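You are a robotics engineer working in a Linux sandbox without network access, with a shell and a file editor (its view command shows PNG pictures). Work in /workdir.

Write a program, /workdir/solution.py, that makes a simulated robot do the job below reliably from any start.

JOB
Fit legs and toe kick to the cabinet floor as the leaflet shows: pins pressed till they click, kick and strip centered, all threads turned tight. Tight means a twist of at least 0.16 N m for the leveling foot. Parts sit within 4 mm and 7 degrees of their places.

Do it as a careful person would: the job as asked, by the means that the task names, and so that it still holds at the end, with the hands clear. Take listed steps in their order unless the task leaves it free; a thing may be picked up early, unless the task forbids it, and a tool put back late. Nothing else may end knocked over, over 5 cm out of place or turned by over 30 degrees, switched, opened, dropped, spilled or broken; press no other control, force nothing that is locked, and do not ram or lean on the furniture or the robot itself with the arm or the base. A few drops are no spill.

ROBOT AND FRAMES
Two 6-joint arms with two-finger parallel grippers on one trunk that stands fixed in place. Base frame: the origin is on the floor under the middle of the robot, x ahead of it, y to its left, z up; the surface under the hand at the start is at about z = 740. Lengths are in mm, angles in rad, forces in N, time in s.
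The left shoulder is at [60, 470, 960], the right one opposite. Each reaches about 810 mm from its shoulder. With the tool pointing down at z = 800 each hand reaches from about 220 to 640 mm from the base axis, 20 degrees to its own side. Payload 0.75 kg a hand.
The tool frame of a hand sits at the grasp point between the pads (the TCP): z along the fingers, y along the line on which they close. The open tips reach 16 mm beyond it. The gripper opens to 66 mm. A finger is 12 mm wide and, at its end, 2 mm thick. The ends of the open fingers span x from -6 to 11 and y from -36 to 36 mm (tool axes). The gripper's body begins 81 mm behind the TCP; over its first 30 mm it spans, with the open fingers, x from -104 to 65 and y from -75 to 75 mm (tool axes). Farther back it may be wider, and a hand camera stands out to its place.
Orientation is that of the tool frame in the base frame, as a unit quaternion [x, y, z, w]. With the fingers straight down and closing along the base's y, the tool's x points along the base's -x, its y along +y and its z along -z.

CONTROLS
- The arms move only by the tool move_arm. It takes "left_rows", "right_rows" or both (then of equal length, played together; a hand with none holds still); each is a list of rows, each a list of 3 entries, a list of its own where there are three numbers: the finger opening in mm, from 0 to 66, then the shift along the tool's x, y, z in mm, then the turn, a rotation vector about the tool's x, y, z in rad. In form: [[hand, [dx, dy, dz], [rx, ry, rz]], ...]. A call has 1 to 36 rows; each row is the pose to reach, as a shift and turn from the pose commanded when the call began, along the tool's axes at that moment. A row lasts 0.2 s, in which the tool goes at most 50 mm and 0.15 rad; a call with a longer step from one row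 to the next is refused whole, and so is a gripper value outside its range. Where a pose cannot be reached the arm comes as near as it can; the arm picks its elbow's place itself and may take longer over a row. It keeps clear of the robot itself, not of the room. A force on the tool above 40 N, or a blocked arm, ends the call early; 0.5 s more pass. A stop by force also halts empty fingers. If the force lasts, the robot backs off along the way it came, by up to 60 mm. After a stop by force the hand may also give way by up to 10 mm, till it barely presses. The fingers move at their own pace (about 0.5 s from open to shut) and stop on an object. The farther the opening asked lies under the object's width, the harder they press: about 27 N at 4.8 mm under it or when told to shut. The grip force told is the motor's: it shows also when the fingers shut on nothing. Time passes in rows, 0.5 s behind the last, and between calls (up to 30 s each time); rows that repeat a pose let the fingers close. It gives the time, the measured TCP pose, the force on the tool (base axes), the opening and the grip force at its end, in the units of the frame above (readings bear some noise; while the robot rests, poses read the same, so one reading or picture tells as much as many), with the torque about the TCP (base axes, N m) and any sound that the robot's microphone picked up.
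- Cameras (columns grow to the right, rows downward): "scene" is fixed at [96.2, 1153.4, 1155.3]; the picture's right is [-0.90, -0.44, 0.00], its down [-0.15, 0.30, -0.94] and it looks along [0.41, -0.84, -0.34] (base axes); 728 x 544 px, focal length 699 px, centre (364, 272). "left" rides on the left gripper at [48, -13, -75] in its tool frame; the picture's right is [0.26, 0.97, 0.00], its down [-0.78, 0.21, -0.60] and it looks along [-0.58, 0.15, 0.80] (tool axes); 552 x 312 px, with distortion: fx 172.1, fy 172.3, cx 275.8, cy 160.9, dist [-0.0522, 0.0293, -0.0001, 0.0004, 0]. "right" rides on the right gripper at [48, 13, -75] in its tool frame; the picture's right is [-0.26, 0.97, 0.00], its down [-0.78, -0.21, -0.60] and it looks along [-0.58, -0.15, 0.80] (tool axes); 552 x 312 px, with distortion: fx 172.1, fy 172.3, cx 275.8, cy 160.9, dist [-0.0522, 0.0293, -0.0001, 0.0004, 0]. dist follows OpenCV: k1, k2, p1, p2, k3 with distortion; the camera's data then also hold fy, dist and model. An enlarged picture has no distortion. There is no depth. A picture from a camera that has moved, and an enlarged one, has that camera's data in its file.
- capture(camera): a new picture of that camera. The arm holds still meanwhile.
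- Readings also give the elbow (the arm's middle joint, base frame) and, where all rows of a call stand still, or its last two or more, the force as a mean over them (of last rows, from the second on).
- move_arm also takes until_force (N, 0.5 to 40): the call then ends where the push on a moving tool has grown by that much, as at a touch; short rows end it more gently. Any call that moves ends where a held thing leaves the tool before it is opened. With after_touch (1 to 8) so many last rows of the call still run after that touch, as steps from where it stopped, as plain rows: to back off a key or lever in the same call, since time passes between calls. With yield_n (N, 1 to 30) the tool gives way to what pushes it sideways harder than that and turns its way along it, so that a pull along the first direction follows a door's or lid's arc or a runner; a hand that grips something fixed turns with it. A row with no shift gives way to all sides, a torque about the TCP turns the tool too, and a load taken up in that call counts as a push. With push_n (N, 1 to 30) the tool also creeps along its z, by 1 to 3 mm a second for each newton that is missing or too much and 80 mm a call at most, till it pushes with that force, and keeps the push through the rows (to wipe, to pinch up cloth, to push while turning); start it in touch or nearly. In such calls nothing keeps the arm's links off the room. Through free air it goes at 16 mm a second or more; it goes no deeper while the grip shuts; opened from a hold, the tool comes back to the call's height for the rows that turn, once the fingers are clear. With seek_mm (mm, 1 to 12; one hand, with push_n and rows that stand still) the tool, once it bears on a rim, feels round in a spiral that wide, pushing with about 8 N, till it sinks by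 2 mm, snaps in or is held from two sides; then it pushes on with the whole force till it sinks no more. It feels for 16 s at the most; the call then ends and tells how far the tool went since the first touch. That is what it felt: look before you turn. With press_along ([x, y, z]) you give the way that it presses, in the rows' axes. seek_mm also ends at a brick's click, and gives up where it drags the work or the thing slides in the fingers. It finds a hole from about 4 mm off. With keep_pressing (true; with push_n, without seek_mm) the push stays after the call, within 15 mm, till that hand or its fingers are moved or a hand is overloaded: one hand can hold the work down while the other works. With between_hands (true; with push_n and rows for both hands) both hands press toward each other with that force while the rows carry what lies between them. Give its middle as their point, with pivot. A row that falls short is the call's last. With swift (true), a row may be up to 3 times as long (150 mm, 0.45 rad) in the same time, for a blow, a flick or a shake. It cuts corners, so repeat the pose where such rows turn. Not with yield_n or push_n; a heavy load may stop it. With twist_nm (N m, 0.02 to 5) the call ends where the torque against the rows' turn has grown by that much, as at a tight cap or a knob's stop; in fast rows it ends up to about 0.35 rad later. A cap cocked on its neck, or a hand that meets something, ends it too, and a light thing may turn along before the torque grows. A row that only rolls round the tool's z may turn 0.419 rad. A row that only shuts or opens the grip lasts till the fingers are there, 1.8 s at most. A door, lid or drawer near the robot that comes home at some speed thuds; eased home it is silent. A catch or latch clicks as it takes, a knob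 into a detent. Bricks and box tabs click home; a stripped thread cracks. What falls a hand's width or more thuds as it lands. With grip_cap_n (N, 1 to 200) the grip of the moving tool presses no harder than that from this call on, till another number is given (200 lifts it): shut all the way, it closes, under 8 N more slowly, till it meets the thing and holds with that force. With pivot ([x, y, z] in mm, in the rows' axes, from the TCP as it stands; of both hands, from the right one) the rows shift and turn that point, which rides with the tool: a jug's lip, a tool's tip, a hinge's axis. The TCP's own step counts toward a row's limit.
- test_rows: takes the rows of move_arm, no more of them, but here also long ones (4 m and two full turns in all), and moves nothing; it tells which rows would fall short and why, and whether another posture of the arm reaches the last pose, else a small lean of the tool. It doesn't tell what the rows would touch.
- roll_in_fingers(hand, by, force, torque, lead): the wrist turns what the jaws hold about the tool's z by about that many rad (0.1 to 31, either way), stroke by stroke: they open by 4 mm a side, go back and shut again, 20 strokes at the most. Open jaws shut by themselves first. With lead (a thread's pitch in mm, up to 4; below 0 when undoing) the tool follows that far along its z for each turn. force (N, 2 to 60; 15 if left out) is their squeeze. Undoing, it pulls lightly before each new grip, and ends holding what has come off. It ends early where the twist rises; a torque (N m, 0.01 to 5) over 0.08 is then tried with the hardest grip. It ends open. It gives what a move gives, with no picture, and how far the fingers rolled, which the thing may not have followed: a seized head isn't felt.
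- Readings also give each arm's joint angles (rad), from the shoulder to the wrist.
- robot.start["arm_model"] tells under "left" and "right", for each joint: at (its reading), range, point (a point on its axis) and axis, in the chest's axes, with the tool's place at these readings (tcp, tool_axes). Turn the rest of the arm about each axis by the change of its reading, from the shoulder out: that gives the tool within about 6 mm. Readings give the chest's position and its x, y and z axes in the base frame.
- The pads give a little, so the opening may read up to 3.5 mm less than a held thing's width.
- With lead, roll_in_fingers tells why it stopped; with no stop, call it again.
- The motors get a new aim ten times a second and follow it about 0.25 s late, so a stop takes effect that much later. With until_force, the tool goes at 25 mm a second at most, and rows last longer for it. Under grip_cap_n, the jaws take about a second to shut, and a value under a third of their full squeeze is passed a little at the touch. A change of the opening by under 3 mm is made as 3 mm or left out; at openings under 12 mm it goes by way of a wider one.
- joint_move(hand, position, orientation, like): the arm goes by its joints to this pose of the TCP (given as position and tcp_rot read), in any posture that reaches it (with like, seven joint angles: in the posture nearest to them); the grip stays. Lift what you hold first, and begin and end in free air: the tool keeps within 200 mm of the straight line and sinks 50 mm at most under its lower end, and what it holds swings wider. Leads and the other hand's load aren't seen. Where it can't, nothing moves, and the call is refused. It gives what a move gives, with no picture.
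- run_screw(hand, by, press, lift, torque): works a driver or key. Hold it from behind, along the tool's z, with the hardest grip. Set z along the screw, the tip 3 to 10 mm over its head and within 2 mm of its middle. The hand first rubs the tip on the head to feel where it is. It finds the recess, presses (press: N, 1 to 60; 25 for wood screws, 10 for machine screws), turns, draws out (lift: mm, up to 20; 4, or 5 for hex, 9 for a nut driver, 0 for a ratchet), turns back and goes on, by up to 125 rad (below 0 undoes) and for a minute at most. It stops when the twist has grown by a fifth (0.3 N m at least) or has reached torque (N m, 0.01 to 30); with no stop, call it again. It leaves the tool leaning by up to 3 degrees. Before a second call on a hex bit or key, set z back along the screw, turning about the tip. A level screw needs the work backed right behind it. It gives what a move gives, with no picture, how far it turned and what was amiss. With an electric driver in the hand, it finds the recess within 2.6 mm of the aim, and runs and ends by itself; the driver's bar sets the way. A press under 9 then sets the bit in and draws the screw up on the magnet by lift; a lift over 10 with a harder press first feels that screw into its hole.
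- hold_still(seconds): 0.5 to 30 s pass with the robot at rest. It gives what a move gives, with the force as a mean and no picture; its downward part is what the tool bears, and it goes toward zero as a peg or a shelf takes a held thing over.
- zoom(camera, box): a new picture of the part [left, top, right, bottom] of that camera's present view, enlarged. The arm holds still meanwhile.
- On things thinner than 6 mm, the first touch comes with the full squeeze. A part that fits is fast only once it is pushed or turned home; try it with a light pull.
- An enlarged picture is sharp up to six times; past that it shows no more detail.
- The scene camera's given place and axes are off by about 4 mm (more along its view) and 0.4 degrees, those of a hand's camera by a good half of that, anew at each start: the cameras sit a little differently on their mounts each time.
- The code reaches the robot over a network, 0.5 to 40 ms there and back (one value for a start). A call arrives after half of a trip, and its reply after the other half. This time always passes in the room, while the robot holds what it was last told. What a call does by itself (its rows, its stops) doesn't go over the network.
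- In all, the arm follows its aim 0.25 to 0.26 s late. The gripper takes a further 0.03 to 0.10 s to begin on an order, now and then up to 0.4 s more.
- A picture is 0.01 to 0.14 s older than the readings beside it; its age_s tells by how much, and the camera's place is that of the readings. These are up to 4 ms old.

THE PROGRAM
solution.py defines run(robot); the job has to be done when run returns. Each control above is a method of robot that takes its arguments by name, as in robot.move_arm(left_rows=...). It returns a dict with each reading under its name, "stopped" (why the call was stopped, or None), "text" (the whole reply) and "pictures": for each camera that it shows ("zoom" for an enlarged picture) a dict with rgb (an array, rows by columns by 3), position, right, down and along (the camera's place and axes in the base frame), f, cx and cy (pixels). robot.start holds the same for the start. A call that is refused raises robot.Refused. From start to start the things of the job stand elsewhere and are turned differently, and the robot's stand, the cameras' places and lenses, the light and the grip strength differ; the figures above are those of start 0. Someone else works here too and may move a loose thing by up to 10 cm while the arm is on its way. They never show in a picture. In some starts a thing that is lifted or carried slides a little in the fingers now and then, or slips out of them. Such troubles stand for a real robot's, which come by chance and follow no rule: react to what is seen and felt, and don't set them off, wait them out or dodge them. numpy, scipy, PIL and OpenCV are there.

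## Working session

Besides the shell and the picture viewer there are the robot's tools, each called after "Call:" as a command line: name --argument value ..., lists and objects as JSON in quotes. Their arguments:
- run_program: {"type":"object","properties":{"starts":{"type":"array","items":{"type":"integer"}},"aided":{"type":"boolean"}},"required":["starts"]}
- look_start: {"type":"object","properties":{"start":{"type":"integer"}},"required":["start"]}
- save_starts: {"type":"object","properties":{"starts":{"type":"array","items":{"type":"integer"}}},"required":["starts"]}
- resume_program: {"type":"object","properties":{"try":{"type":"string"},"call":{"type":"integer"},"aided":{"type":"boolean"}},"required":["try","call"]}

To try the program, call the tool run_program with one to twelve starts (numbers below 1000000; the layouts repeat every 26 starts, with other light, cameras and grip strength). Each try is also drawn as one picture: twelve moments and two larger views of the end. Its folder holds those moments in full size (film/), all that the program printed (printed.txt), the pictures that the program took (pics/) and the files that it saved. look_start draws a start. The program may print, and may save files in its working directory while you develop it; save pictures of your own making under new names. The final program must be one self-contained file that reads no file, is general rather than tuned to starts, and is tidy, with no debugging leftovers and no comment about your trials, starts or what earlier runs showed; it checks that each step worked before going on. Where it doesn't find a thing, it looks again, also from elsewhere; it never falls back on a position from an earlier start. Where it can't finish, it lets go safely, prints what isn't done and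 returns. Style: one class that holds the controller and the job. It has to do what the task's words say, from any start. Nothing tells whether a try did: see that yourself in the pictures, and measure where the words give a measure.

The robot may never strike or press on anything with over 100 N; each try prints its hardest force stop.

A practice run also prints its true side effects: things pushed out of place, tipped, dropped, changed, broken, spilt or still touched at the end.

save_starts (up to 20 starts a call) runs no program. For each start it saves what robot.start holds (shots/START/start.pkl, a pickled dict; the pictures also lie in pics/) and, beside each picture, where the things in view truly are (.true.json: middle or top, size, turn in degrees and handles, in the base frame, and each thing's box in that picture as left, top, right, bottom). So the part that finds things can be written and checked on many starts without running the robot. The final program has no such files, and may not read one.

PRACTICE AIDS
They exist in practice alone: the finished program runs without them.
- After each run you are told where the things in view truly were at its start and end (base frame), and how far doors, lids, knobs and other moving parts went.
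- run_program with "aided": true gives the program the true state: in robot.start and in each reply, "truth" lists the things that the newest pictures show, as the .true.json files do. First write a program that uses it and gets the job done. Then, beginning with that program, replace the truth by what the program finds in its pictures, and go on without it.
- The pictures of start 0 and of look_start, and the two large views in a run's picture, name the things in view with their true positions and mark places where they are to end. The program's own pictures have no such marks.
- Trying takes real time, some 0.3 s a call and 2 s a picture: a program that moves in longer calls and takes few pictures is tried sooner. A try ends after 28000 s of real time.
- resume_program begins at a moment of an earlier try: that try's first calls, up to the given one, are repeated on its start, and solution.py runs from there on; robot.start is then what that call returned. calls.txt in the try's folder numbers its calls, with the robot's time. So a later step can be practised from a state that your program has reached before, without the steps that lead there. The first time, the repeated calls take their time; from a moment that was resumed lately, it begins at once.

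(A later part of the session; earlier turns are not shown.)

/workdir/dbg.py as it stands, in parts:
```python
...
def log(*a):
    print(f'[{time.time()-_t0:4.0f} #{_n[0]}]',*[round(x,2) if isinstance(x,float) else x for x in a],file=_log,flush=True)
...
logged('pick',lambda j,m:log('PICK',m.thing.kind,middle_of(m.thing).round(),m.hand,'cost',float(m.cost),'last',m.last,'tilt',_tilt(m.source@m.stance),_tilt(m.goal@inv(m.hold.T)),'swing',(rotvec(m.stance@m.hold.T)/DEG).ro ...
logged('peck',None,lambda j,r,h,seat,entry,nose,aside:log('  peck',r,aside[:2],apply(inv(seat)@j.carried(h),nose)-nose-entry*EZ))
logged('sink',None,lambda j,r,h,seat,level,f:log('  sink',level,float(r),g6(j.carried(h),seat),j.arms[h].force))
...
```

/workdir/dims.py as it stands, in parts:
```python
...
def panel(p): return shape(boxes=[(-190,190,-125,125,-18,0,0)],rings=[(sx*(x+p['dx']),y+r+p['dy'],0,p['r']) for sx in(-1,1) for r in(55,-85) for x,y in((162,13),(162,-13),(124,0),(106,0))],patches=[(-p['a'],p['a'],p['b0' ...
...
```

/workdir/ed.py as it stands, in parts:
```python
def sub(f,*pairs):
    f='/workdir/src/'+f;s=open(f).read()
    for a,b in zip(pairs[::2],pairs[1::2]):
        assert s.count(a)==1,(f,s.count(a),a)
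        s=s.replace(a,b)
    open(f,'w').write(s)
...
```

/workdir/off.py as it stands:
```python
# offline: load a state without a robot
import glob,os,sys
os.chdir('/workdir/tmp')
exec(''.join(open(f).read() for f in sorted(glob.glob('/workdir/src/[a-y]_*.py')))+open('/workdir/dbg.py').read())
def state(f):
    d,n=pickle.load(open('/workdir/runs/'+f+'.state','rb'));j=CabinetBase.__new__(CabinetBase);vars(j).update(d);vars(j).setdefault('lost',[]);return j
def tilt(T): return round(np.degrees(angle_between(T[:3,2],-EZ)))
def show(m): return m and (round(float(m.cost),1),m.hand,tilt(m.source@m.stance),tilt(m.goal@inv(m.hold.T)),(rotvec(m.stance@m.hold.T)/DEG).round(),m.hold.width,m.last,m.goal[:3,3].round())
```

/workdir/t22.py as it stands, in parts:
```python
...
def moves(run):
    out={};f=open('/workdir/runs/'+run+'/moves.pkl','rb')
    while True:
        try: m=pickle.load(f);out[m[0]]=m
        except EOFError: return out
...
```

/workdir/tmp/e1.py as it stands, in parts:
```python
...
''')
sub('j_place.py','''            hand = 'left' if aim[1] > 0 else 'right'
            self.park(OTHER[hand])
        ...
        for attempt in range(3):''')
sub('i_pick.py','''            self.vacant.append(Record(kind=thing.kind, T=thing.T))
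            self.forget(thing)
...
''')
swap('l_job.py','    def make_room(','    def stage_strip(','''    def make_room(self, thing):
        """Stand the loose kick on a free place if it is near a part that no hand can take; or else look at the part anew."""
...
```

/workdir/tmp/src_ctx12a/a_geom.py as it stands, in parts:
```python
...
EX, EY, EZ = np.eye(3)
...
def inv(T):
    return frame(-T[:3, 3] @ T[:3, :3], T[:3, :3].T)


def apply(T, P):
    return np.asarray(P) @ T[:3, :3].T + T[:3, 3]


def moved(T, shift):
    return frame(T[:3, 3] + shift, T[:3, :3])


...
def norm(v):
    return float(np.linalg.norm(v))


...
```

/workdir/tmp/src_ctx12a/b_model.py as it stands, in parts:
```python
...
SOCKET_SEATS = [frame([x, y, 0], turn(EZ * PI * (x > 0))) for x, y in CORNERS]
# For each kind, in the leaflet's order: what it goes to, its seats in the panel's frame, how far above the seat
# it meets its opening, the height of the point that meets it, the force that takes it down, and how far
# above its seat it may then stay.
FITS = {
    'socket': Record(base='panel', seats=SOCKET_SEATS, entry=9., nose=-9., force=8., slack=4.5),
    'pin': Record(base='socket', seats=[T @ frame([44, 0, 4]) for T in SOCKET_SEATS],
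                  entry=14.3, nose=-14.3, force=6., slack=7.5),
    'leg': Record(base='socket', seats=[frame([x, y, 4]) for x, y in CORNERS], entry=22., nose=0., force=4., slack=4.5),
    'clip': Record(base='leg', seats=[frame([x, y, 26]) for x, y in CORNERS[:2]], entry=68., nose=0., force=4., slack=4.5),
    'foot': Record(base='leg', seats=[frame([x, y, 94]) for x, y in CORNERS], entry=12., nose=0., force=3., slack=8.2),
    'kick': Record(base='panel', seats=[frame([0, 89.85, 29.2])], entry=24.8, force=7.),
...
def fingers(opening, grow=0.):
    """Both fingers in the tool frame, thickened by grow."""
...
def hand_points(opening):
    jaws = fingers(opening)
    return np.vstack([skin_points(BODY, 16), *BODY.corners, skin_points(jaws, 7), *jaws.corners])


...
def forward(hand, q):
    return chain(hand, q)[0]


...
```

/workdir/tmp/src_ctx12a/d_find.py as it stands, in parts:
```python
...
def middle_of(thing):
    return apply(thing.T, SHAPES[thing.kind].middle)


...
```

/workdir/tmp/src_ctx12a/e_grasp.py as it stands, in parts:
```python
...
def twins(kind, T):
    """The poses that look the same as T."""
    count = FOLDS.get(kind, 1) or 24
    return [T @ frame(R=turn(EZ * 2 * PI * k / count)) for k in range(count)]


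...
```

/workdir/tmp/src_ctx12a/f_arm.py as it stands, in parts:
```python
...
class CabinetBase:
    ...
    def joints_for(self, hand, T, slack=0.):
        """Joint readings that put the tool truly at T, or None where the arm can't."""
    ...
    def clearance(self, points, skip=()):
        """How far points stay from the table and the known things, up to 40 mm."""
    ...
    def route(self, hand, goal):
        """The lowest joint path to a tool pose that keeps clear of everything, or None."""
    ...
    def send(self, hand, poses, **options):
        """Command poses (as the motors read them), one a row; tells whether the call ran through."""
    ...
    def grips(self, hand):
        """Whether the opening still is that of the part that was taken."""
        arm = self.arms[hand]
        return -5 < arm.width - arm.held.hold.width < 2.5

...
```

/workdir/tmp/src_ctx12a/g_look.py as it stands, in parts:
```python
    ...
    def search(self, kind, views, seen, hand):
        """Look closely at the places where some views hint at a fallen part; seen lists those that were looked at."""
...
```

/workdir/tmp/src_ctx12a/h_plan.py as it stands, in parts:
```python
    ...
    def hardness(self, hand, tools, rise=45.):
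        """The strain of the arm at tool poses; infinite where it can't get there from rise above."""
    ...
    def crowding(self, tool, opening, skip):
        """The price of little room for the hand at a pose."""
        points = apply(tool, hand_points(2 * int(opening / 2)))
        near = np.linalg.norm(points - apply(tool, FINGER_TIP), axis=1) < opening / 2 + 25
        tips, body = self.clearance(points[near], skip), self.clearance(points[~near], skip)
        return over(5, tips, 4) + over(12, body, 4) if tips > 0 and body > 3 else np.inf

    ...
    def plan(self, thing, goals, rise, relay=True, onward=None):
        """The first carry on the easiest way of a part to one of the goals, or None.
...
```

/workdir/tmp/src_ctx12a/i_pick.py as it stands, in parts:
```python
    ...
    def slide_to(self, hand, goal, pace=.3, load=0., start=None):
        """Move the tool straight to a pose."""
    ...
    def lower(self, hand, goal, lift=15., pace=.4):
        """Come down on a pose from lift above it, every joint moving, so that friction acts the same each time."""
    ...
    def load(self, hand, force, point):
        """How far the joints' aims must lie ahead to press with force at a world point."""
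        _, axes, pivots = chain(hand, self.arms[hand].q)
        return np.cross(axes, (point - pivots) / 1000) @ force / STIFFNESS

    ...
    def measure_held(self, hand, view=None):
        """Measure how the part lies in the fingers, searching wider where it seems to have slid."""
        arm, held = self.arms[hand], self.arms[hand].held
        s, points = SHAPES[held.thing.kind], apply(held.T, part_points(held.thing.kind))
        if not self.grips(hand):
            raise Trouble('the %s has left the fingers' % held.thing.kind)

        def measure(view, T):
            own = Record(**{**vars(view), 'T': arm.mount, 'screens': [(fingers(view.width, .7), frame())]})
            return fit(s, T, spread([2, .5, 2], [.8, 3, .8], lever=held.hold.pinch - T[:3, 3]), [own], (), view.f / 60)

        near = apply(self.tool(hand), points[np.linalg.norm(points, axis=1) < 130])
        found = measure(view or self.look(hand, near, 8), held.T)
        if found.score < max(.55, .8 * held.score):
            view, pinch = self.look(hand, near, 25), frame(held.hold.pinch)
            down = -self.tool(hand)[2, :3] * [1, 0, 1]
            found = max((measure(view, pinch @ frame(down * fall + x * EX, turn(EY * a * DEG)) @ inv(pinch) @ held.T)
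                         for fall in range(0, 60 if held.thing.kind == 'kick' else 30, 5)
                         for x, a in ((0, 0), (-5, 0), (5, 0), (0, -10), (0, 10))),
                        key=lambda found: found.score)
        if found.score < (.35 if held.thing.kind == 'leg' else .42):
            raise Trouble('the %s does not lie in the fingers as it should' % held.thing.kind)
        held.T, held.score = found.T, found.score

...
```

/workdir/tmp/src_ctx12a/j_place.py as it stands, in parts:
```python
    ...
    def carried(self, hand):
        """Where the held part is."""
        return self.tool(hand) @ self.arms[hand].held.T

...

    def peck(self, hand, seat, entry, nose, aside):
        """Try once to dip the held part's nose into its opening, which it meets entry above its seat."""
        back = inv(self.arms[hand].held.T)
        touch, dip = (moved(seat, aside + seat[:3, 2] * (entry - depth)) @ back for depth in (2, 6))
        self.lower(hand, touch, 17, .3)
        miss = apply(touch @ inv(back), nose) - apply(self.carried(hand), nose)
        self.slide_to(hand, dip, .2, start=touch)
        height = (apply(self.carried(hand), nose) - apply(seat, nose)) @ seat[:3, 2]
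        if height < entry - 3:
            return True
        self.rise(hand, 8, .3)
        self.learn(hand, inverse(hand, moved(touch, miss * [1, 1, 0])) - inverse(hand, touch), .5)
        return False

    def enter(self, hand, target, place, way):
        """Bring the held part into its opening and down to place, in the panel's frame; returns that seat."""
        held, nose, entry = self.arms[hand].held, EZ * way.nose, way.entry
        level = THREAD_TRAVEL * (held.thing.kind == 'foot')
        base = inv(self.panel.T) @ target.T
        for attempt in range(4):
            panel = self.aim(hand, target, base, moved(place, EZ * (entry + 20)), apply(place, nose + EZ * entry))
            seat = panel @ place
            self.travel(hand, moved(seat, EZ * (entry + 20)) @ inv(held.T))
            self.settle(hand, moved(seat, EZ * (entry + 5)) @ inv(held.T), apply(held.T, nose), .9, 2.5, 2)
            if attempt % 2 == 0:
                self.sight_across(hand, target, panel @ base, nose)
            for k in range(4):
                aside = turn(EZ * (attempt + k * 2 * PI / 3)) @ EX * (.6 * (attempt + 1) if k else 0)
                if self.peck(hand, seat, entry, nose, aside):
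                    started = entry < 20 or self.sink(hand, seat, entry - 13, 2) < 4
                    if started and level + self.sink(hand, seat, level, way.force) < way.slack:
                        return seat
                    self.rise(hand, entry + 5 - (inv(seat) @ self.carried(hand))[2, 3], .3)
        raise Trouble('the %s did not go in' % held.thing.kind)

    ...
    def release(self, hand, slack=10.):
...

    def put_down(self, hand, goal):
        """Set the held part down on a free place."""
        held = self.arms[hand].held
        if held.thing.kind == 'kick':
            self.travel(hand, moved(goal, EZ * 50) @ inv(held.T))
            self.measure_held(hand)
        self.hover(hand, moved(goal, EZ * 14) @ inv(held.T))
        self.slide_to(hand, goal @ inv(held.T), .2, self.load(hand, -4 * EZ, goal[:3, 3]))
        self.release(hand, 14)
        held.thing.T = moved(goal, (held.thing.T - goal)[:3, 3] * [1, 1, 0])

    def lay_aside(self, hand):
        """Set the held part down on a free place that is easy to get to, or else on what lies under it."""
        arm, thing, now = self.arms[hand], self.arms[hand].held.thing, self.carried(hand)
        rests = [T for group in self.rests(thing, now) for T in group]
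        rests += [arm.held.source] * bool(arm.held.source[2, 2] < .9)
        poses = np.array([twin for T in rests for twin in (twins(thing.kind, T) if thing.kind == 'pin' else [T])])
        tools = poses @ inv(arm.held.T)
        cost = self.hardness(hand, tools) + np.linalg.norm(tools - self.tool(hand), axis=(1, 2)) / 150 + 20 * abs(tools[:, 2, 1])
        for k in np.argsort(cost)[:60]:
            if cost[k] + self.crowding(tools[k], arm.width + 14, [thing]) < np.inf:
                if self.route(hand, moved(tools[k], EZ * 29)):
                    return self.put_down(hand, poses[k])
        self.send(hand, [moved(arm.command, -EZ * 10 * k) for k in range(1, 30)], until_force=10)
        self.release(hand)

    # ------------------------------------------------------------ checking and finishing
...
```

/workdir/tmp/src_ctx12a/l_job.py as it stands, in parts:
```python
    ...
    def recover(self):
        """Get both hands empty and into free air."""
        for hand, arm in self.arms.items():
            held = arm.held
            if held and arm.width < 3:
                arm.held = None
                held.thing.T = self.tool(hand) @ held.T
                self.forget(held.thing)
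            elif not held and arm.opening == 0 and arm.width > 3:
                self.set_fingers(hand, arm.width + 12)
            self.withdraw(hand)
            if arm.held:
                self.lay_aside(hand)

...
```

```bash
cd /workdir; cat > t40.py <<'E'
exec(open('/workdir/off.py').read())
import re
rows={}
for d in sorted(glob.glob('/workdir/runs/04[35]_start*')):
    mv={}
    f=open(d+'/moves.pkl','rb')
    while True:
        try: m=pickle.load(f)
        except EOFError: break
        mv[m[0]]=m
    kind=None
    for l in open(d+'/log.txt'):
        m=re.search(r'STEP (\w+)',l)
        if m: kind=m.group(1)
        m=re.search(r'#(\d+)\]\s+peck (True|False) \[(.*?)\] \[(.*?)\]',l)
        if m:
            n=int(m.group(1));ok=m.group(2)=='True';z=float(m.group(4).split()[2])
            if ok: depth=-z;F=mv[n][4][2]-mv[n-1][4][2]
            else:
                h=mv[n][1]
                depth=-(z-(forward(h,mv[n][3])[2,3]-forward(h,mv[n-1][3])[2,3]));F=mv[n-1][4][2]-mv[n-2][4][2]
            rows.setdefault((kind,ok),[]).append((round(depth,1),round(F),d[-2:]))
for k,v in sorted(rows.items()):
    print(k,len(v)); print('  ',' '.join('%.1f/%d'%(a,b)+('*' if s=='40' else '') for a,b,s in sorted(v)))
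E
python3 t40.py
```

```text
('clip', False) 2
   1.8/4 2.6/8
('clip', True) 38
   3.8/1 3.9/1 4.0/0 4.3/1 4.4/2 4.8/0 4.9/-1 4.9/-1 5.1/-1 5.2/1 5.3/0 5.5/-1 5.5/0 5.5/0 5.5/0 5.7/-2 5.7/-1 5.7/0 5.8/0 5.9/0 6.0/-2 6.0/0 6.0/1 6.0/1 6.1/1 6.2/0 6.4/0 6.5/0 6.7/-2 6.8/0 6.9/-2 6.9/-2 7.0/-3 7.1/-1 7.1/0 7.2/-1 7.2/0 7.4/2
('foot', False) 85
   -2.6/-1 -2.3/4 -2.2/4 -2.2/4 -1.9/1 -1.7/1 -1.7/1 -1.7/2 -1.6/1 -1.3/7 -1.3/12 -1.2/0 -1.1/8 -1.0/4 -1.0/5 -0.8/4 -0.7/1 -0.7/2 -0.7/3 -0.7/5 -0.7/7 -0.6/4 -0.5/4 -0.5/7 -0.5/11 -0.5/12 -0.4/3 -0.4/4 -0.4/4 -0.4/8 -0.4/10 -0.4/12 -0.3/4 -0.2/0 -0.2/3 -0.1/2 -0.1/4 0.0/2 -0.0/4 0.0/4 -0.0/4 0.0/10 0.2/10 0.3/3 0.3/6 0.3/6 0.5/2 0.5/4 0.5/7 0.5/8 0.5/10 0.5/10 0.6/1 0.6/2 0.6/6 0.6/7 0.7/15 0.8/4 0.8/4 0.8/7 0.8/7 0.8/8 0.8/9 0.8/12 0.9/-3 0.9/1 0.9/2 0.9/3 0.9/7 0.9/7 0.9/8 0.9/10 1.0/5 1.0/6 1.0/8 1.0/9 1.0/13 1.2/5 1.2/9 1.6/-1 1.6/4 1.6/6 1.6/9 1.6/9 3.0/-1
('foot', True) 76
   3.0/-1 3.5/0 3.6/0 3.8/-1 4.1/0 4.2/0 4.2/0 4.3/-1 4.5/0 4.5/3 4.6/-1 4.7/0 4.8/1 4.9/-2 4.9/0 4.9/0 4.9/0 5.0/-3 5.0/-3 5.1/-1 5.1/0 5.2/-1 5.3/0 5.3/0 5.4/0 5.4/0 5.4/0 5.4/1 5.5/0 5.5/0 5.5/1 5.5/1 5.6/0 5.6/0 5.6/0 5.6/1 5.7/-1 5.7/0 5.7/0 5.7/1 5.7/1 5.7/1 5.8/-1 5.8/0 5.9/0 5.9/0 5.9/0 5.9/1 5.9/1 6.0/0 6.0/1 6.1/0 6.2/-2 6.2/-1 6.2/0 6.3/2 6.3/3 6.4/-1 6.4/-1 6.4/0 6.4/2 6.5/-1 6.5/1 6.5/3 6.6/-1 6.6/0 6.6/0 6.6/2 6.6/2 6.7/-1 6.7/1 6.7/1 6.8/1 7.1/0 7.1/0 7.3/-4
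('leg', False) 12
   0.9/4 1.1/3 1.4/5 1.6/7 1.7/5 1.9/0 1.9/10 2.0/12 2.1/8 2.2/4 2.3/1 2.6/-1
('leg', True) 76
   3.3/4 3.5/2 3.6/8 4.1/0 4.1/1 4.3/0 4.4/1 5.0/0 5.1/0 5.1/0 5.2/0 5.3/-1 5.4/-2 5.4/0 5.4/0 5.5/-1 5.5/0 5.5/0 5.5/0 5.5/1 5.6/0 5.6/1 5.7/-2 5.7/-1 5.7/0 5.7/0 5.7/0 5.7/0 5.7/1 5.8/-1 5.8/0 5.8/0 5.8/0 5.8/1 5.9/-1 5.9/0 6.0/-1 6.0/-1 6.1/-1 6.1/0 6.1/0 6.1/0 6.1/1 6.1/1 6.1/1 6.2/-1 6.2/0 6.2/1 6.2/1 6.3/-1 6.3/0 6.3/0 6.3/1 6.3/1 6.4/-6 6.5/0 6.5/0 6.5/0 6.5/1 6.5/1 6.6/-3 6.6/0 6.6/0 6.8/0 6.8/0 6.9/-2 6.9/0 7.0/-3 7.0/-1 7.0/-1 7.0/-1 7.0/0 7.2/0 7.4/0 7.9/-3 7.9/0
('pin', False) 40
   -1.3/2* -1.2/4* -1.1/2* -0.9/5* -0.6/1* -0.6/2* -0.5/5 -0.4/4* -0.4/5* -0.2/2 -0.2/4* -0.1/7 0.0/4 0.2/7 0.2/10 0.6/3 0.6/4 0.6/7 0.7/2 0.7/3 1.0/3 1.2/1 1.5/12 1.7/0* 2.2/1* 2.4/1 2.4/4* 2.6/1 2.6/1 2.7/0 2.7/3 2.7/6 2.8/0* 2.8/1* 2.8/3* 2.8/4 2.9/1 2.9/3 2.9/4* 3.0/0
('pin', True) 79
   3.0/1 3.1/3 3.2/2 3.2/2 3.2/3 3.2/3 3.2/3 3.2/4 3.3/0 3.3/1 3.3/1 3.3/2 3.4/2 3.4/2* 3.5/3 3.6/2 3.6/3 3.7/2 3.7/3 3.7/5 3.8/1 3.8/3 3.8/3 3.8/4 3.8/4 3.8/5 3.9/2 3.9/3 3.9/5 3.9/6 4.0/0 4.0/1 4.0/2 4.0/2 4.0/3 4.0/4 4.0/4 4.1/1 4.1/2 4.1/4 4.2/0 4.2/2 4.2/2 4.2/3 4.2/4 4.2/5 4.2/7 4.3/-1 4.3/4 4.3/6 4.4/3 4.4/3 4.4/4 4.4/4 4.4/6 4.5/2 4.6/-1 4.6/4 4.6/4 4.7/2 4.7/5 4.8/3 4.8/5 4.8/6 5.0/2 5.0/4 5.0/5 5.1/3 5.1/4 5.1/4 5.3/-1 5.3/2 5.4/2 5.5/5 5.6/0 5.6/2 5.6/4 5.7/3 5.7/5
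('socket', False) 17
   -0.4/0 -0.4/4 -0.3/6 -0.2/2 -0.2/4 -0.1/3 0.0/1 0.2/5 0.3/2 0.3/3 0.4/3 1.1/4 1.1/6 1.3/5 1.3/8 1.6/4 2.2/19
('socket', True) 80
   4.2/0* 4.2/0 4.3/2 4.5/1 4.7/0 4.9/-1 4.9/0 5.0/-2 5.0/0 5.1/-1 5.2/0 5.2/0 5.2/0 5.3/-1 5.3/0 5.3/0 5.4/0 5.5/-12 5.5/0 5.5/0 5.5/0 5.5/1 5.6/0* 5.6/1 5.6/1 5.6/1 5.7/0 5.7/0 5.8/-1 5.8/0 5.8/1* 5.8/1 5.8/1 5.8/1 5.8/1 5.8/2 5.8/2* 5.9/-4 5.9/-1 5.9/-1 5.9/0 5.9/0 5.9/1 6.0/0 6.0/0 6.0/1 6.1/0 6.1/0 6.2/1 6.3/-1 6.3/-1 6.4/-1 6.4/-1 6.4/0 6.4/0 6.4/1 6.5/-3 6.5/0 6.6/-1 6.6/0 6.6/1 6.7/-11 6.8/0 6.8/1 6.8/1 6.9/-1 7.0/-6 7.1/-1 7.1/-1 7.1/0 7.2/-6 7.3/-1 7.4/1 7.5/0 7.6/-1 7.6/1 7.6/1 7.7/-1 8.1/-1 8.6/-2
```

```bash
cd /workdir; sed -n 385,446p runs/045_start42/log.txt | cut -c1-200; sed -n 160,200p runs/045_start28/log.txt | cut -c1-200
```

```text
[4855 #764]   trace 12 [-1.6 -1.2  1.9 -0.3 -0.2  0.3] twist -0.12 F [-1.3  1.7  0.6]
[4868 #765]   trace 12 [-1.2 -0.3  1.5 -0.1 -0.3  0.2] twist -0.03 F [-0.6  0.6  0.9]
[4880 #766]   trace 11 [-0.4 -0.2  1.8 -0.2 -0.3  0.2] twist -0.08 F [-4.6  7.5  0. ]
[4891 #770]   trace 33 [ 0.5 -1.7  3.7 -0.5 -0.5 -0. ] twist -0.02 F [-0.7  0.7 -1. ]
[4917 #772]   trace 12 [-1.  -1.3  2.9 -0.3 -0.2  1.1] twist -0.22 F [-2.3  4.2  0. ]
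[4923 #774]   trace 4 [-0.7 -1.5  3.  -0.4 -0.3 -0.3] twist 0.01 F [0.3 0.2 0.4]
[4930 #778]   fit foot 0.92 57 [ 0.2 -1.2 -1.3 -0.  -0.   0. ] sd [ 3  2  3  6  6 50]
[4932 #779] settle [ 0.3 -0.3  0.8] trim [ 0. -0.  4. -1. -5. -0.]
[4947 #781]   wring 0.21 42.1 16.5
[4957 #782]   wring 0.26 42.1 16.7
[4971 #783]   wring 0.31 42.1 16.0
[4981 #784]   wring 0.38 42.1 16.5
[4993 #785]   wring 0.35 42.1 16.8
[5009 #786]   wring 0.59 41.7 19.1
[5015 #788] DONE foot 3 clock 1216.9
[5015 #788] STATE foot3
[5015 #788] STEP kick 0
[5017 #788] PICK kick [634.  58. 786.] left cost 18.38 last True tilt 28 25 swing [-20.  -0.   0.] w 12.0 to [482. 145. 814.]
[5032 #791]   fit kick 0.9 158 [-3.4 -3.3 -1.  -0.6  0.1 -0.4] sd [ 5 24 14  6  3  1]
[5038 #793] settle [ 0.5 -0.4  1.9] trim [-1.  2. -5. -2.  6. -1.]
[5046 #796]   fit kick 0.95 53 [-0.2  0.4  1.  -0.5  0.2  0.1] sd [23  2 14  3 14  5]
[5049 #797] TEXT move_arm stopped in row 5 (left hand): the force on the tool passed its limit at 40 N (the readings are from after the stop); the commanded pose is now the measured one
[5064 #801]   fit kick 0.94 53 [-0.4  0.1  0.3 -0.  -0.4  0. ] sd [23  2 14  3 14  5]
[5075 #805] settle [0.  0.1 0.2] trim [-1. -1. -2.  5. -0. -1.]
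[5100 #807]   trace 3 [ 0.5  3.8 -4.1  0.7 -0.1 -0.2] twist 0.02 F [-14.    3.6  -0.9]
[5131 #808]   trace 5 [ 0.7  4.6 -5.2  0.6  0.2 -0.2] twist 0.0 F [ 9.4 -4.2 -3.1]
[5147 #809]   shift [ 0.4  0.5  1.6  0.1 -0.1 -0.1]
[5159 #810]   sink 0 -0.86 [ 0.7 -0.5 -0.9 -0.2 -0.2 -0.2] [ 1.4 -1.4 10.8]
[5203 #815]   fit panel 0.93 185 [-0.2  2.2 -0.6  0.1  0.2 -0.3] sd [1 2 6 3 4 1]
[5204 #815] BAR True [-2.3  0.3  0.6 -3.1 -0.   0.1]
[5226 #820] settle [ 0.1 -0.6  1.5] trim [-1. -1.  3.  2. -4.  1.]
[5288 #823]   shift [-0.6 -0.3 -0.5 -0.2  0.   0.3]
[5304 #824]   sink 0 0.56 [-0.1  0.   0.6 -0.1 -0.   0.2] [ 1.6 -0.7  6.4]
[5349 #829]   fit panel 0.93 171 [ 0.2  1.4 -0.8  0.   0.2 -0.1] sd [1 2 6 3 4 1]
[5349 #829] BAR True [-0.3 -0.  -0.6 -4.2 -0.   0.1]
[5349 #829] DONE kick 0 clock 1284.0
[5349 #829] STATE kick0
[5349 #829] STEP strip 0
[5350 #829] PICK strip [574. 175. 748.] left cost 3.96 last True tilt 16 23 swing [-4.  0.  0.] w 19.2 to [496. 145. 868.]
[5362 #832]   fit strip 0.97 150 [-2.  -0.7 -2.6  0.   0.  -0.1] sd [ 2 34  7  4  7  1]
[5365 #833] settle [ 1.1 -0.7 -0.3] trim [ 1.  3. -1.  1. -2.  1.]
[5375 #836]   fit strip 0.93 69 [ 0.1  0.6  0.5 -0.2 -0.   0.4] sd [20  2  9  8 11  4]
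[5388 #839]   fit strip 0.93 71 [ 0.1  0.1  0.3 -0.1  0.3 -0.1] sd [20  2  9  7 11  4]
[5403 #843] settle [-1.2 -0.7 -1.6] trim [-1.  1. -2.  4. -0. -2.]
[5436 #845]   trace 3 [-4.1 -2.2 -7.1  0.5  0.8 -0.6] twist -0.04 F [17.  -7.9 -2.5]
[5477 #846]   trace 5 [-4.1 -2.8 -5.7  0.5  0.5 -0.7] twist -0.06 F [13.4 -6.7 -1.9]
[5510 #848]   shift [ 0.4 -0.1 -1.2  0.  -0.2 -0.2]
[5529 #849]   sink 0 -4.12 [-1.3  2.  -4.   0.3  0.  -0.4] [-3.6  1.7  5.8]
[5559 #854]   fit panel 0.94 179 [-0.7  1.7 -0.6  0.1  0.2 -0.2] sd [1 2 6 3 4 1]
[5560 #854] BAR True [-2.7  5.9 -2.5 -3.1 -0.   0.1]
[5574 #857] settle [-0.6 -0.1  0.2] trim [ 0.  1.  3.  1. -4.  2.]
[5623 #860]   shift [ 0.4 -0.1 -0.7 -0.2  0.1  0.1]
[5641 #861]   sink 0 -1.26 [-1.1 -0.4 -1.3  0.1  0.2  0.1] [ 2.9 -1.7  2.7]
[5687 #862]   trace 5 [-0.1 -0.9  0.3 -0.3  0.2  0. ] twist 0.04 F [13.7 -8.7 -1.8]
[5769 #863]   trace 5 [-0.2 -1.2  0.5 -0.2 -0.1  0.1] twist -0.05 F [-10.2   7.3  -1.7]
[5793 #868]   fit panel 0.91 171 [ 0.3  1.2 -0.7  0.1  0.2  0. ] sd [1 2 6 3 4 1]
[5793 #868] BAR True [ 0.4  2.  -1.2 -0.2 -0.   0.1]
[5793 #868] DONE strip 0 clock 1347.5
[5793 #868] STATE strip0
[5793 #868] RECOVER [('left', 0.0, False), ('right', 60.5, False)]
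[5798 #869] RECOVER [('left', 0.0, False), ('right', 60.5, False)]
[2446 #388]   sink 9.0 -1.85 [-0.2 -0.5  7.1 -0.2 -0.2 -0.4] [ 1.5 -0.8  3. ]
[2458 #389]   sink 0.0 -0.35 [-0.1 -0.7 -0.3 -0.3 -0.3 -0.5] [ 2.3 -1.2  7.4]
[2481 #393]   fit leg 0.71 107 [-0.5 -0.3 -0.7 -0.2  0.4 -0.1] sd [7 7 7 4 4 5]
[2481 #393] DONE leg 0 clock 664.6
[2481 #393] STATE leg0
[2481 #393] STEP leg 1
[2482 #393] PICK leg [ 565. -151.  791.] right cost 0.31 last True tilt 10 10 swing [-0. -0.  0.] w 28.0 to [471. -43. 762.]
[2505 #397]   fit leg 0.67 138 [ 0.5  0.8 -1.3  0.2  0.1 -0.5] sd [3 3 6 2 2 5]
[2510 #398] settle [ 1.2 -0.4  0.5] trim [-0.  1.  4.  2. -1. -2.]
[2520 #401]   fit leg 0.71 141 [ 0.5 -0.7 -0.6  0.1  0.8 -0.2] sd [1 1 3 2 2 4]
[2542 #404] TROUBLE RuntimeError('the leg has left the fingers') measure_held:1729 < sight_held:1751 < sight_target:1819 < aim:1835 < enter:1879 < insert:2250
[2542 #404] RECOVER [('left', 38.1, False), ('right', 8.5, True)]
[2542 #404] ASIDE leg
[2561 #407] TEXT move_arm stopped in row 7 (right hand): the force on the tool passed its limit at 40 N (the readings are from after the stop); the commanded pose is now the measured one
[2561 #407] TROUBLE RuntimeError('the right hand met something') slide_to:1628 < put_down:1958 < lay_aside:1973
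[2561 #407] RECOVER [('left', 38.1, False), ('right', 8.5, True)]
[2561 #407] ASIDE leg
[2579 #411] TEXT move_arm stopped in row 5 (right hand): the force on the tool passed its limit at 40 N (the readings are from after the stop); the commanded pose is now the measured one
[2579 #411] TROUBLE RuntimeError('the right hand met something') slide_to:1628 < put_down:1958 < lay_aside:1973
[2579 #411] RECOVER [('left', 38.1, False), ('right', 8.5, True)]
[2579 #411] ASIDE leg
[2613 #418] PICK leg [ 527. -126.  791.] right cost 0.31 last True tilt 10 10 swing [ 0. -0. -0.] w 28.0 to [471. -43. 762.]
[2621 #421]   fit leg 0.08 199 [ 4.7  2.6  1.1  0.4 -0.1 -4. ] sd [ 4  5  7  3  4 12]
[2621 #421] DOUBT leg [ 526.9 -126.   791. ]
[2629 #425] STATE sweep0425
[2638 #425] follow_panel [415.2 106.3 758. ]
[2661 #427]   fit panel 0.96 504 [ 0.8 -0.8 -0.4 -0.1  0.1  0. ] sd [1 2 2 1 2 1]
[2661 #427]   fit panel 0.96 504 [ 0.8 -0.8 -0.4 -0.1  0.1  0. ] sd [1 2 2 1 2 1]
[2661 #427]   fit panel 0.93 521 [ 0.8 -0.8 -0.4 -0.   0.   3. ] sd [1 2 2 1 2 1]
[2661 #427]   fit panel 0.92 528 [ 0.8 -0.8 -0.4 -0.   0.1 -3. ] sd [1 2 2 1 2 1]
[2661 #427]   -> [416.  105.5 758. ] -89.5
[2662 #427]   fit leg 0.74 92 [-6.9 -0.7 -0.9 -0.1  0.1 -0.7] sd [ 3  6 11  6  6  5]
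[2662 #427]   fit leg 0.81 68 [-0.2  0.7 -0.1 -0.1  0.2 -0.4] sd [ 3  7 16  7  7  5]
[2662 #427]   fit leg 0.81 68 [-0.2  0.7 -0.1 -0.1  0.2 -0.4] sd [ 3  7 16  7  7  5]
[2662 #427]   fit leg 0.59 158 [-0.3  1.3 -2.  -1.4 -0.6 -1.4] sd [ 5  3 14  6  7  3]
[2662 #427]   fit leg 0.59 158 [-0.3  1.3 -2.  -1.4 -0.6 -1.4] sd [ 5  3 14  6  7  3]
[2662 #427]   fit leg 0.33 133 [-4.2 -3.3 -0.6 -0.  -0.1 -1.6] sd [ 6  5 11  6  6  4]
[2663 #427]   fit leg 0.32 132 [ 0.1  1.3 -0.7 -0.  -0.   0.8] sd [ 5  5 15  7  7  4]
[2663 #427]   fit leg 0.35 133 [-0.1  2.3 -0.5 -0.  -0.1  1.4] sd [ 5  4 14  7  7  4]
[2663 #427]   fit leg 0.27 159 [-1.4 -1.5 -0.9 -0.4  0.   0.8] sd [ 8  6 15  6  7  5]
[2663 #427]   fit leg 0.25 158 [ 0.4 -1.1 -0.1 -0.3 -0.   0.8] sd [ 7  6 15  6  7  5]
```

```bash
cd /workdir; cat ed.py; cat > t41.py <<'E'
exec(open('/workdir/off.py').read())
j=state('045_start40/pin0')
pin=min((t for t in j.things if t.kind=='pin' and not t.fitted),key=lambda t:norm(middle_of(t)-[421,455,748]))
goals=twins('pin',j.panel.T@FITS['pin'].seats[1])
m=j.plan(pin,goals,44.3,True);print(show(m))
pin.T=m.goal
m=j.plan(pin,goals,44.3,False);print(show(m))
hand=m.hand;arm=j.arms[hand]
arm.held=Record(thing=pin,hold=m.hold,T=m.hold.T@inv(goals[m.way])@goals[0],score=.8,source=m.source)
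arm.width=14.4
tool=moved(goals[0],EZ*50)@inv(arm.held.T);arm.q=j.joints_for(hand,tool,.1)
now=j.carried(hand)
rests = [T for group in j.rests(pin, now) for T in group]
rests += [arm.held.source] * bool(arm.held.source[2, 2] < .9)
poses = np.array([twin for T in rests for twin in twins('pin', T)])
tools = poses @ inv(arm.held.T)
cost = j.hardness(hand, tools) + np.linalg.norm(tools - j.tool(hand), axis=(1, 2)) / 150 + 20 * abs(tools[:, 2, 1])
print(len(poses),np.isfinite(cost).sum())
for k in np.argsort(cost)[:12]:
    pts=apply(tools[k],hand_points(28))
    print(round(cost[k],1),tilt(tools[k]),poses[k][:3,3],j.crowding(tools[k],arm.width+14,[pin]),round(j.clearance(pts,[pin]),2),bool(j.route(hand,moved(tools[k],EZ*29))))
for dz in (1,2,3):
    arm.held.T=inv(j.tool(hand))@moved(now,EZ*dz);tools=poses@inv(arm.held.T)
    print(dz,[round(float(j.crowding(tools[k],arm.width+14,[pin])),1) for k in np.argsort(cost)[:12]])
E
python3 t41.py; grep -n "fit pin" runs/045_start40/log.txt | sed -n 5,20p
```

```text
def sub(f,*pairs):
    f='/workdir/src/'+f;s=open(f).read()
    for a,b in zip(pairs[::2],pairs[1::2]):
        assert s.count(a)==1,(f,s.count(a),a)
        s=s.replace(a,b)
    open(f,'w').write(s)
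def between(f,a,b):
    s=open('/workdir/src/'+f).read();i=s.index(a);return s[i:s.index(b,i)] if b else s[i:]
def swap(f,a,b,new):
    sub(f,between(f,a,b),new)
(11.1, 'left', 0, 0, array([ 0.,  0., -0.]), 16.0, False, array([475.,  75., 766.]))
(7.9, 'right', 50, 40, array([-0., -0., -0.]), 16.0, True, array([471., -30., 762.]))
8088 706
3.6 50 [475.   49.9 766. ] inf -1.3 True
3.6 50 [450.   49.9 766. ] inf -1.49 True
3.6 50 [450.   49.9 766. ] inf -1.61 True
3.6 50 [474.9  50.  766. ] 0.7234052201523593 1.6 True
3.7 50 [449.9  50.  766. ] 0.7234052201523593 1.6 True
3.7 50 [449.9  50.  766. ] 0.7234052201523593 1.6 True
3.7 50 [450.   74.8 766. ] 4.960907708032629 1.6 True
3.7 50 [475.   74.8 766. ] 4.960907708032629 1.6 True
3.7 50 [400.1  -0.1 766. ] inf -0.85 True
3.8 50 [474.9  50.  766. ] 0.7234052201523593 1.6 True
3.8 50 [400.   -0.1 766. ] inf -0.81 True
3.8 50 [474.9  75.  766. ] 0.7234052201523593 1.6 True
1 [inf, inf, inf, 0.7, 0.7, 0.7, 5.0, 5.0, inf, 0.7, inf, 0.7]
2 [inf, inf, inf, 0.7, 0.7, 0.7, 5.0, 5.0, inf, 0.7, inf, 0.7]
3 [inf, inf, inf, 0.7, 0.7, 0.7, 4.2, 4.9, inf, 0.7, inf, 0.7]
85:[1336 #216]   fit pin 0.79 105 [-0.2 -0.7 -1.9 -1.3  0.3  0.4] sd [0 2 4 5 7 3]
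87:[1353 #222]   fit pin 0.8 53 [-0.3  0.3 -0.4  0.   0.8  0.2] sd [2 1 4 8 8 4]
89:[1420 #232]   fit pin 0.77 88 [-0.1  0.2  0.2  0.  -0.2 -0.1] sd [3 1 2 7 4 4]
91:[1452 #238]   fit pin 0.76 34 [-0.3 -0.4 -1.  -0.1 -1.9 -0.1] sd [3 2 5 8 9 8]
92:[1487 #242]   fit pin 0.82 32 [-0.3 -0.   0.5 -0.1  0.6 -0. ] sd [ 6  3  9  8 16  8]
95:[1497 #245]   fit pin 0.86 42 [-0.1 -0.1  1.4  0.   0.   0. ] sd [2 6 2 3 3 4]
100:[1630 #260]   fit pin 0.81 31 [-0.3  0.1 -0.1  0.   0.1 -0. ] sd [ 7  3 10  8 17  8]
106:[1771 #278]   fit pin 0.81 31 [ 0.1  0.1 -0.2  0.   0.  -0. ] sd [ 6  3  9  8 17  8]
109:[1789 #282]   fit pin 0.76 43 [0.1 0.  0.4 0.1 0.2 0. ] sd [2 6 2 3 3 4]
114:[1912 #297]   fit pin 0.79 31 [-0.5 -0.   0.4  0.  -0.3  0. ] sd [ 6  3  9  8 16  8]
125:[2102 #321]   fit pin 0.1 87 [-0.5  6.6 -1.3  0.1  0.1  0.4] sd [ 2  5  8  6  6 49]
176:[2387 #409]   fit pin 0.7 44 [-1.5 -2.6  0.  -0.   0.  -0. ] sd [10 16 10  6  6 80]
177:[2387 #409]   fit pin 0.7 44 [-0.1 -0.1  0.2 -0.   0.  -0. ] sd [ 8 11 10  7  7  7]
178:[2387 #409]   fit pin 0.7 44 [-0.1 -0.1  0.2 -0.   0.  -0. ] sd [ 8 11 10  7  7  7]
179:[2387 #409]   fit pin 0.0 10 [ 0. -0. -0. -0. -0.  0.] sd [15 15 15  7  7  7]
180:[2387 #409]   fit pin 0.01 10 [ 0. -0. -0. -0. -0.  0.] sd [15 15 15  7  7  7]
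```

```bash
cd /workdir; python3 - <<'E'
from ed import *
sub('b_model.py',
'''# For each kind, in the leaflet's order: what it goes to, its seats in the panel's frame, how far above the seat
# it meets its opening, the height of the point that meets it, the force that takes it down, and how far
# above its seat it may then stay.
''','''# For each kind, in the leaflet's order: what it goes to, its seats in the panel's frame, how far above the seat
# it meets its opening, the height of the point that meets it, the dip that shows it to be in, the force that
# takes it down, and how far above its seat it may then stay.
''',
"entry=9., nose=-9., force","entry=9., nose=-9., dip=3., force",
"nose=-14.3, force","nose=-14.3, dip=2., force",
"entry=22., nose=0., force","entry=22., nose=0., dip=3., force",
"entry=68., nose=0., force","entry=68., nose=0., dip=3., force",
"entry=12., nose=0., force","entry=12., nose=0., dip=3., force")
sub('j_place.py',
'''    def peck(self, hand, seat, entry, nose, aside):
        """Try once to dip the held part's nose into its opening, which it meets entry above its seat."""
''','''    def peck(self, hand, seat, entry, nose, aside, enough):
        """Try once to dip the held part's nose deep enough into its opening, which it meets entry above its seat."""
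''',
"if height < entry - 3:","if height < entry - enough:",
"if self.peck(hand, seat, entry, nose, aside):","if self.peck(hand, seat, entry, nose, aside, way.dip - .25 * attempt):",
'''    def put_down(self, hand, goal):
        """Set the held part down on a free place."""
        held = self.arms[hand].held
        if held.thing.kind == 'kick':
''','''    def touch_down(self, hand):
        """Go straight down till the hand or its load meets something."""
        self.send(hand, [moved(self.arms[hand].command, -EZ * 10 * k) for k in range(1, 30)], until_force=10)

    def put_down(self, hand, goal):
        """Set the held part down on a free place; by touch where it wasn't seen how it lies in the fingers."""
        held = self.arms[hand].held
        if held.thing.kind == 'kick' and held.score:
''',
'''        self.slide_to(hand, goal @ inv(held.T), .2, self.load(hand, -4 * EZ, goal[:3, 3]))
''','''        if held.score:
            self.slide_to(hand, goal @ inv(held.T), .2, self.load(hand, -4 * EZ, goal[:3, 3]))
        else:
            self.touch_down(hand)
''',
"self.crowding(tools[k], arm.width + 14, [thing]) < np.inf","self.crowding(moved(tools[k], EZ * 4), arm.width + 14, [thing]) < np.inf",
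'''        self.send(hand, [moved(arm.command, -EZ * 10 * k) for k in range(1, 30)], until_force=10)
        self.release(hand)
''','''        self.touch_down(hand)
        self.release(hand)
''')
sub('i_pick.py',
'''        if found.score < (.35 if held.thing.kind == 'leg' else .42):
''','''        if found.score < (.35 if held.thing.kind == 'leg' else .42):
            held.score = 0.
''')
sub('l_job.py',
'''        """Get both hands empty and into free air."""
''','''        """Get both hands empty and into free air. A part whose lie in the fingers is in doubt may hang lower."""
''',
'''            elif not held and arm.opening == 0''','''            elif held and not (held.score and self.grips(hand)):
                held.T, held.score = inv(self.tool(hand)) @ moved(self.carried(hand), -30 * EZ), 0.
            elif not held and arm.opening == 0''')
E
sed -i 's/lambda j,r,h,seat,entry,nose,aside:log/lambda j,r,h,seat,entry,nose,aside,e:log/' dbg.py
cat explib.py | head -60; ls runs/045_start40/*sweep* | head -8; python3 pz.py 045_start40 321 322 323 324 325 327
```

```text
def rest_of(j,skip=()):
    try:
        for kind,way in FITS.items():
            for slot in range(len(way.seats)):
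                if (kind,slot) not in j.fitted and (kind,slot) not in skip and kind not in skip: j.complete(kind,slot)
    except j.mishaps as e: print('Stopped',e)
    for h in SIDE: j.park(h)
_tw=CabinetBase.twist
def _t(j,h):
    r=_tw(j,h)
    if sys._getframe(1).f_code.co_name=='wring': log('  wring',float(r),j.arms[h].width,j.arms[h].reply[h+'_grasp_force'])
    return r
CabinetBase.twist=_t
def fresh(robot,run='032'):
    for f in glob.glob('/workdir/shots/*/start.pkl'):
        s=pickle.load(open(f,'rb'))
        if norm(np.array(s['left_position'])-robot.start['left_position'])<.5 and norm(np.array(s['right_position'])-robot.start['right_position'])<.5:
            n=f.split('/')[-2];break
    j=restore(robot,'%s_start%s/survey'%('032' if int(n)<13 else '035',n));j.n=int(n);j.busy=None;_n[0]=0;SHOW[0]=1
    for a in j.arms.values(): a.synced=False;a.command=a.read;a.trim*=0;a.opening=66.
    return j
def shot(j,name,cam='scene'):
    cv2.imwrite(name+'.png',np.asarray(j.robot.capture(camera=cam)['pictures'][cam]['rgb'],np.uint8)[...,::-1])

def keep_views(views,name):
    pickle.dump([{k:(v.raw if k=='rgb' else x) for k,x in vars(v).items() if k not in('raw','token')} for v in views],open(name+'.views','wb'))
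_sw=CabinetBase.sweep
def _sweep(j,hand,spots):
    v=_sw(j,hand,spots)
    if sys._getframe(1).f_code.co_name!='survey': keep_views(v,'sweep%04d'%_n[0]);save(j,'sweep%04d'%_n[0])
    return v
CabinetBase.sweep=_sweep
logged('make_room',lambda j,t:log('MAKE ROOM',t.kind))
runs/045_start40/sweep0085.state
runs/045_start40/sweep0085.views
runs/045_start40/sweep0325.state
runs/045_start40/sweep0325.views
runs/045_start40/sweep0335.state
runs/045_start40/sweep0335.views
runs/045_start40/sweep0359.state
runs/045_start40/sweep0359.views
```

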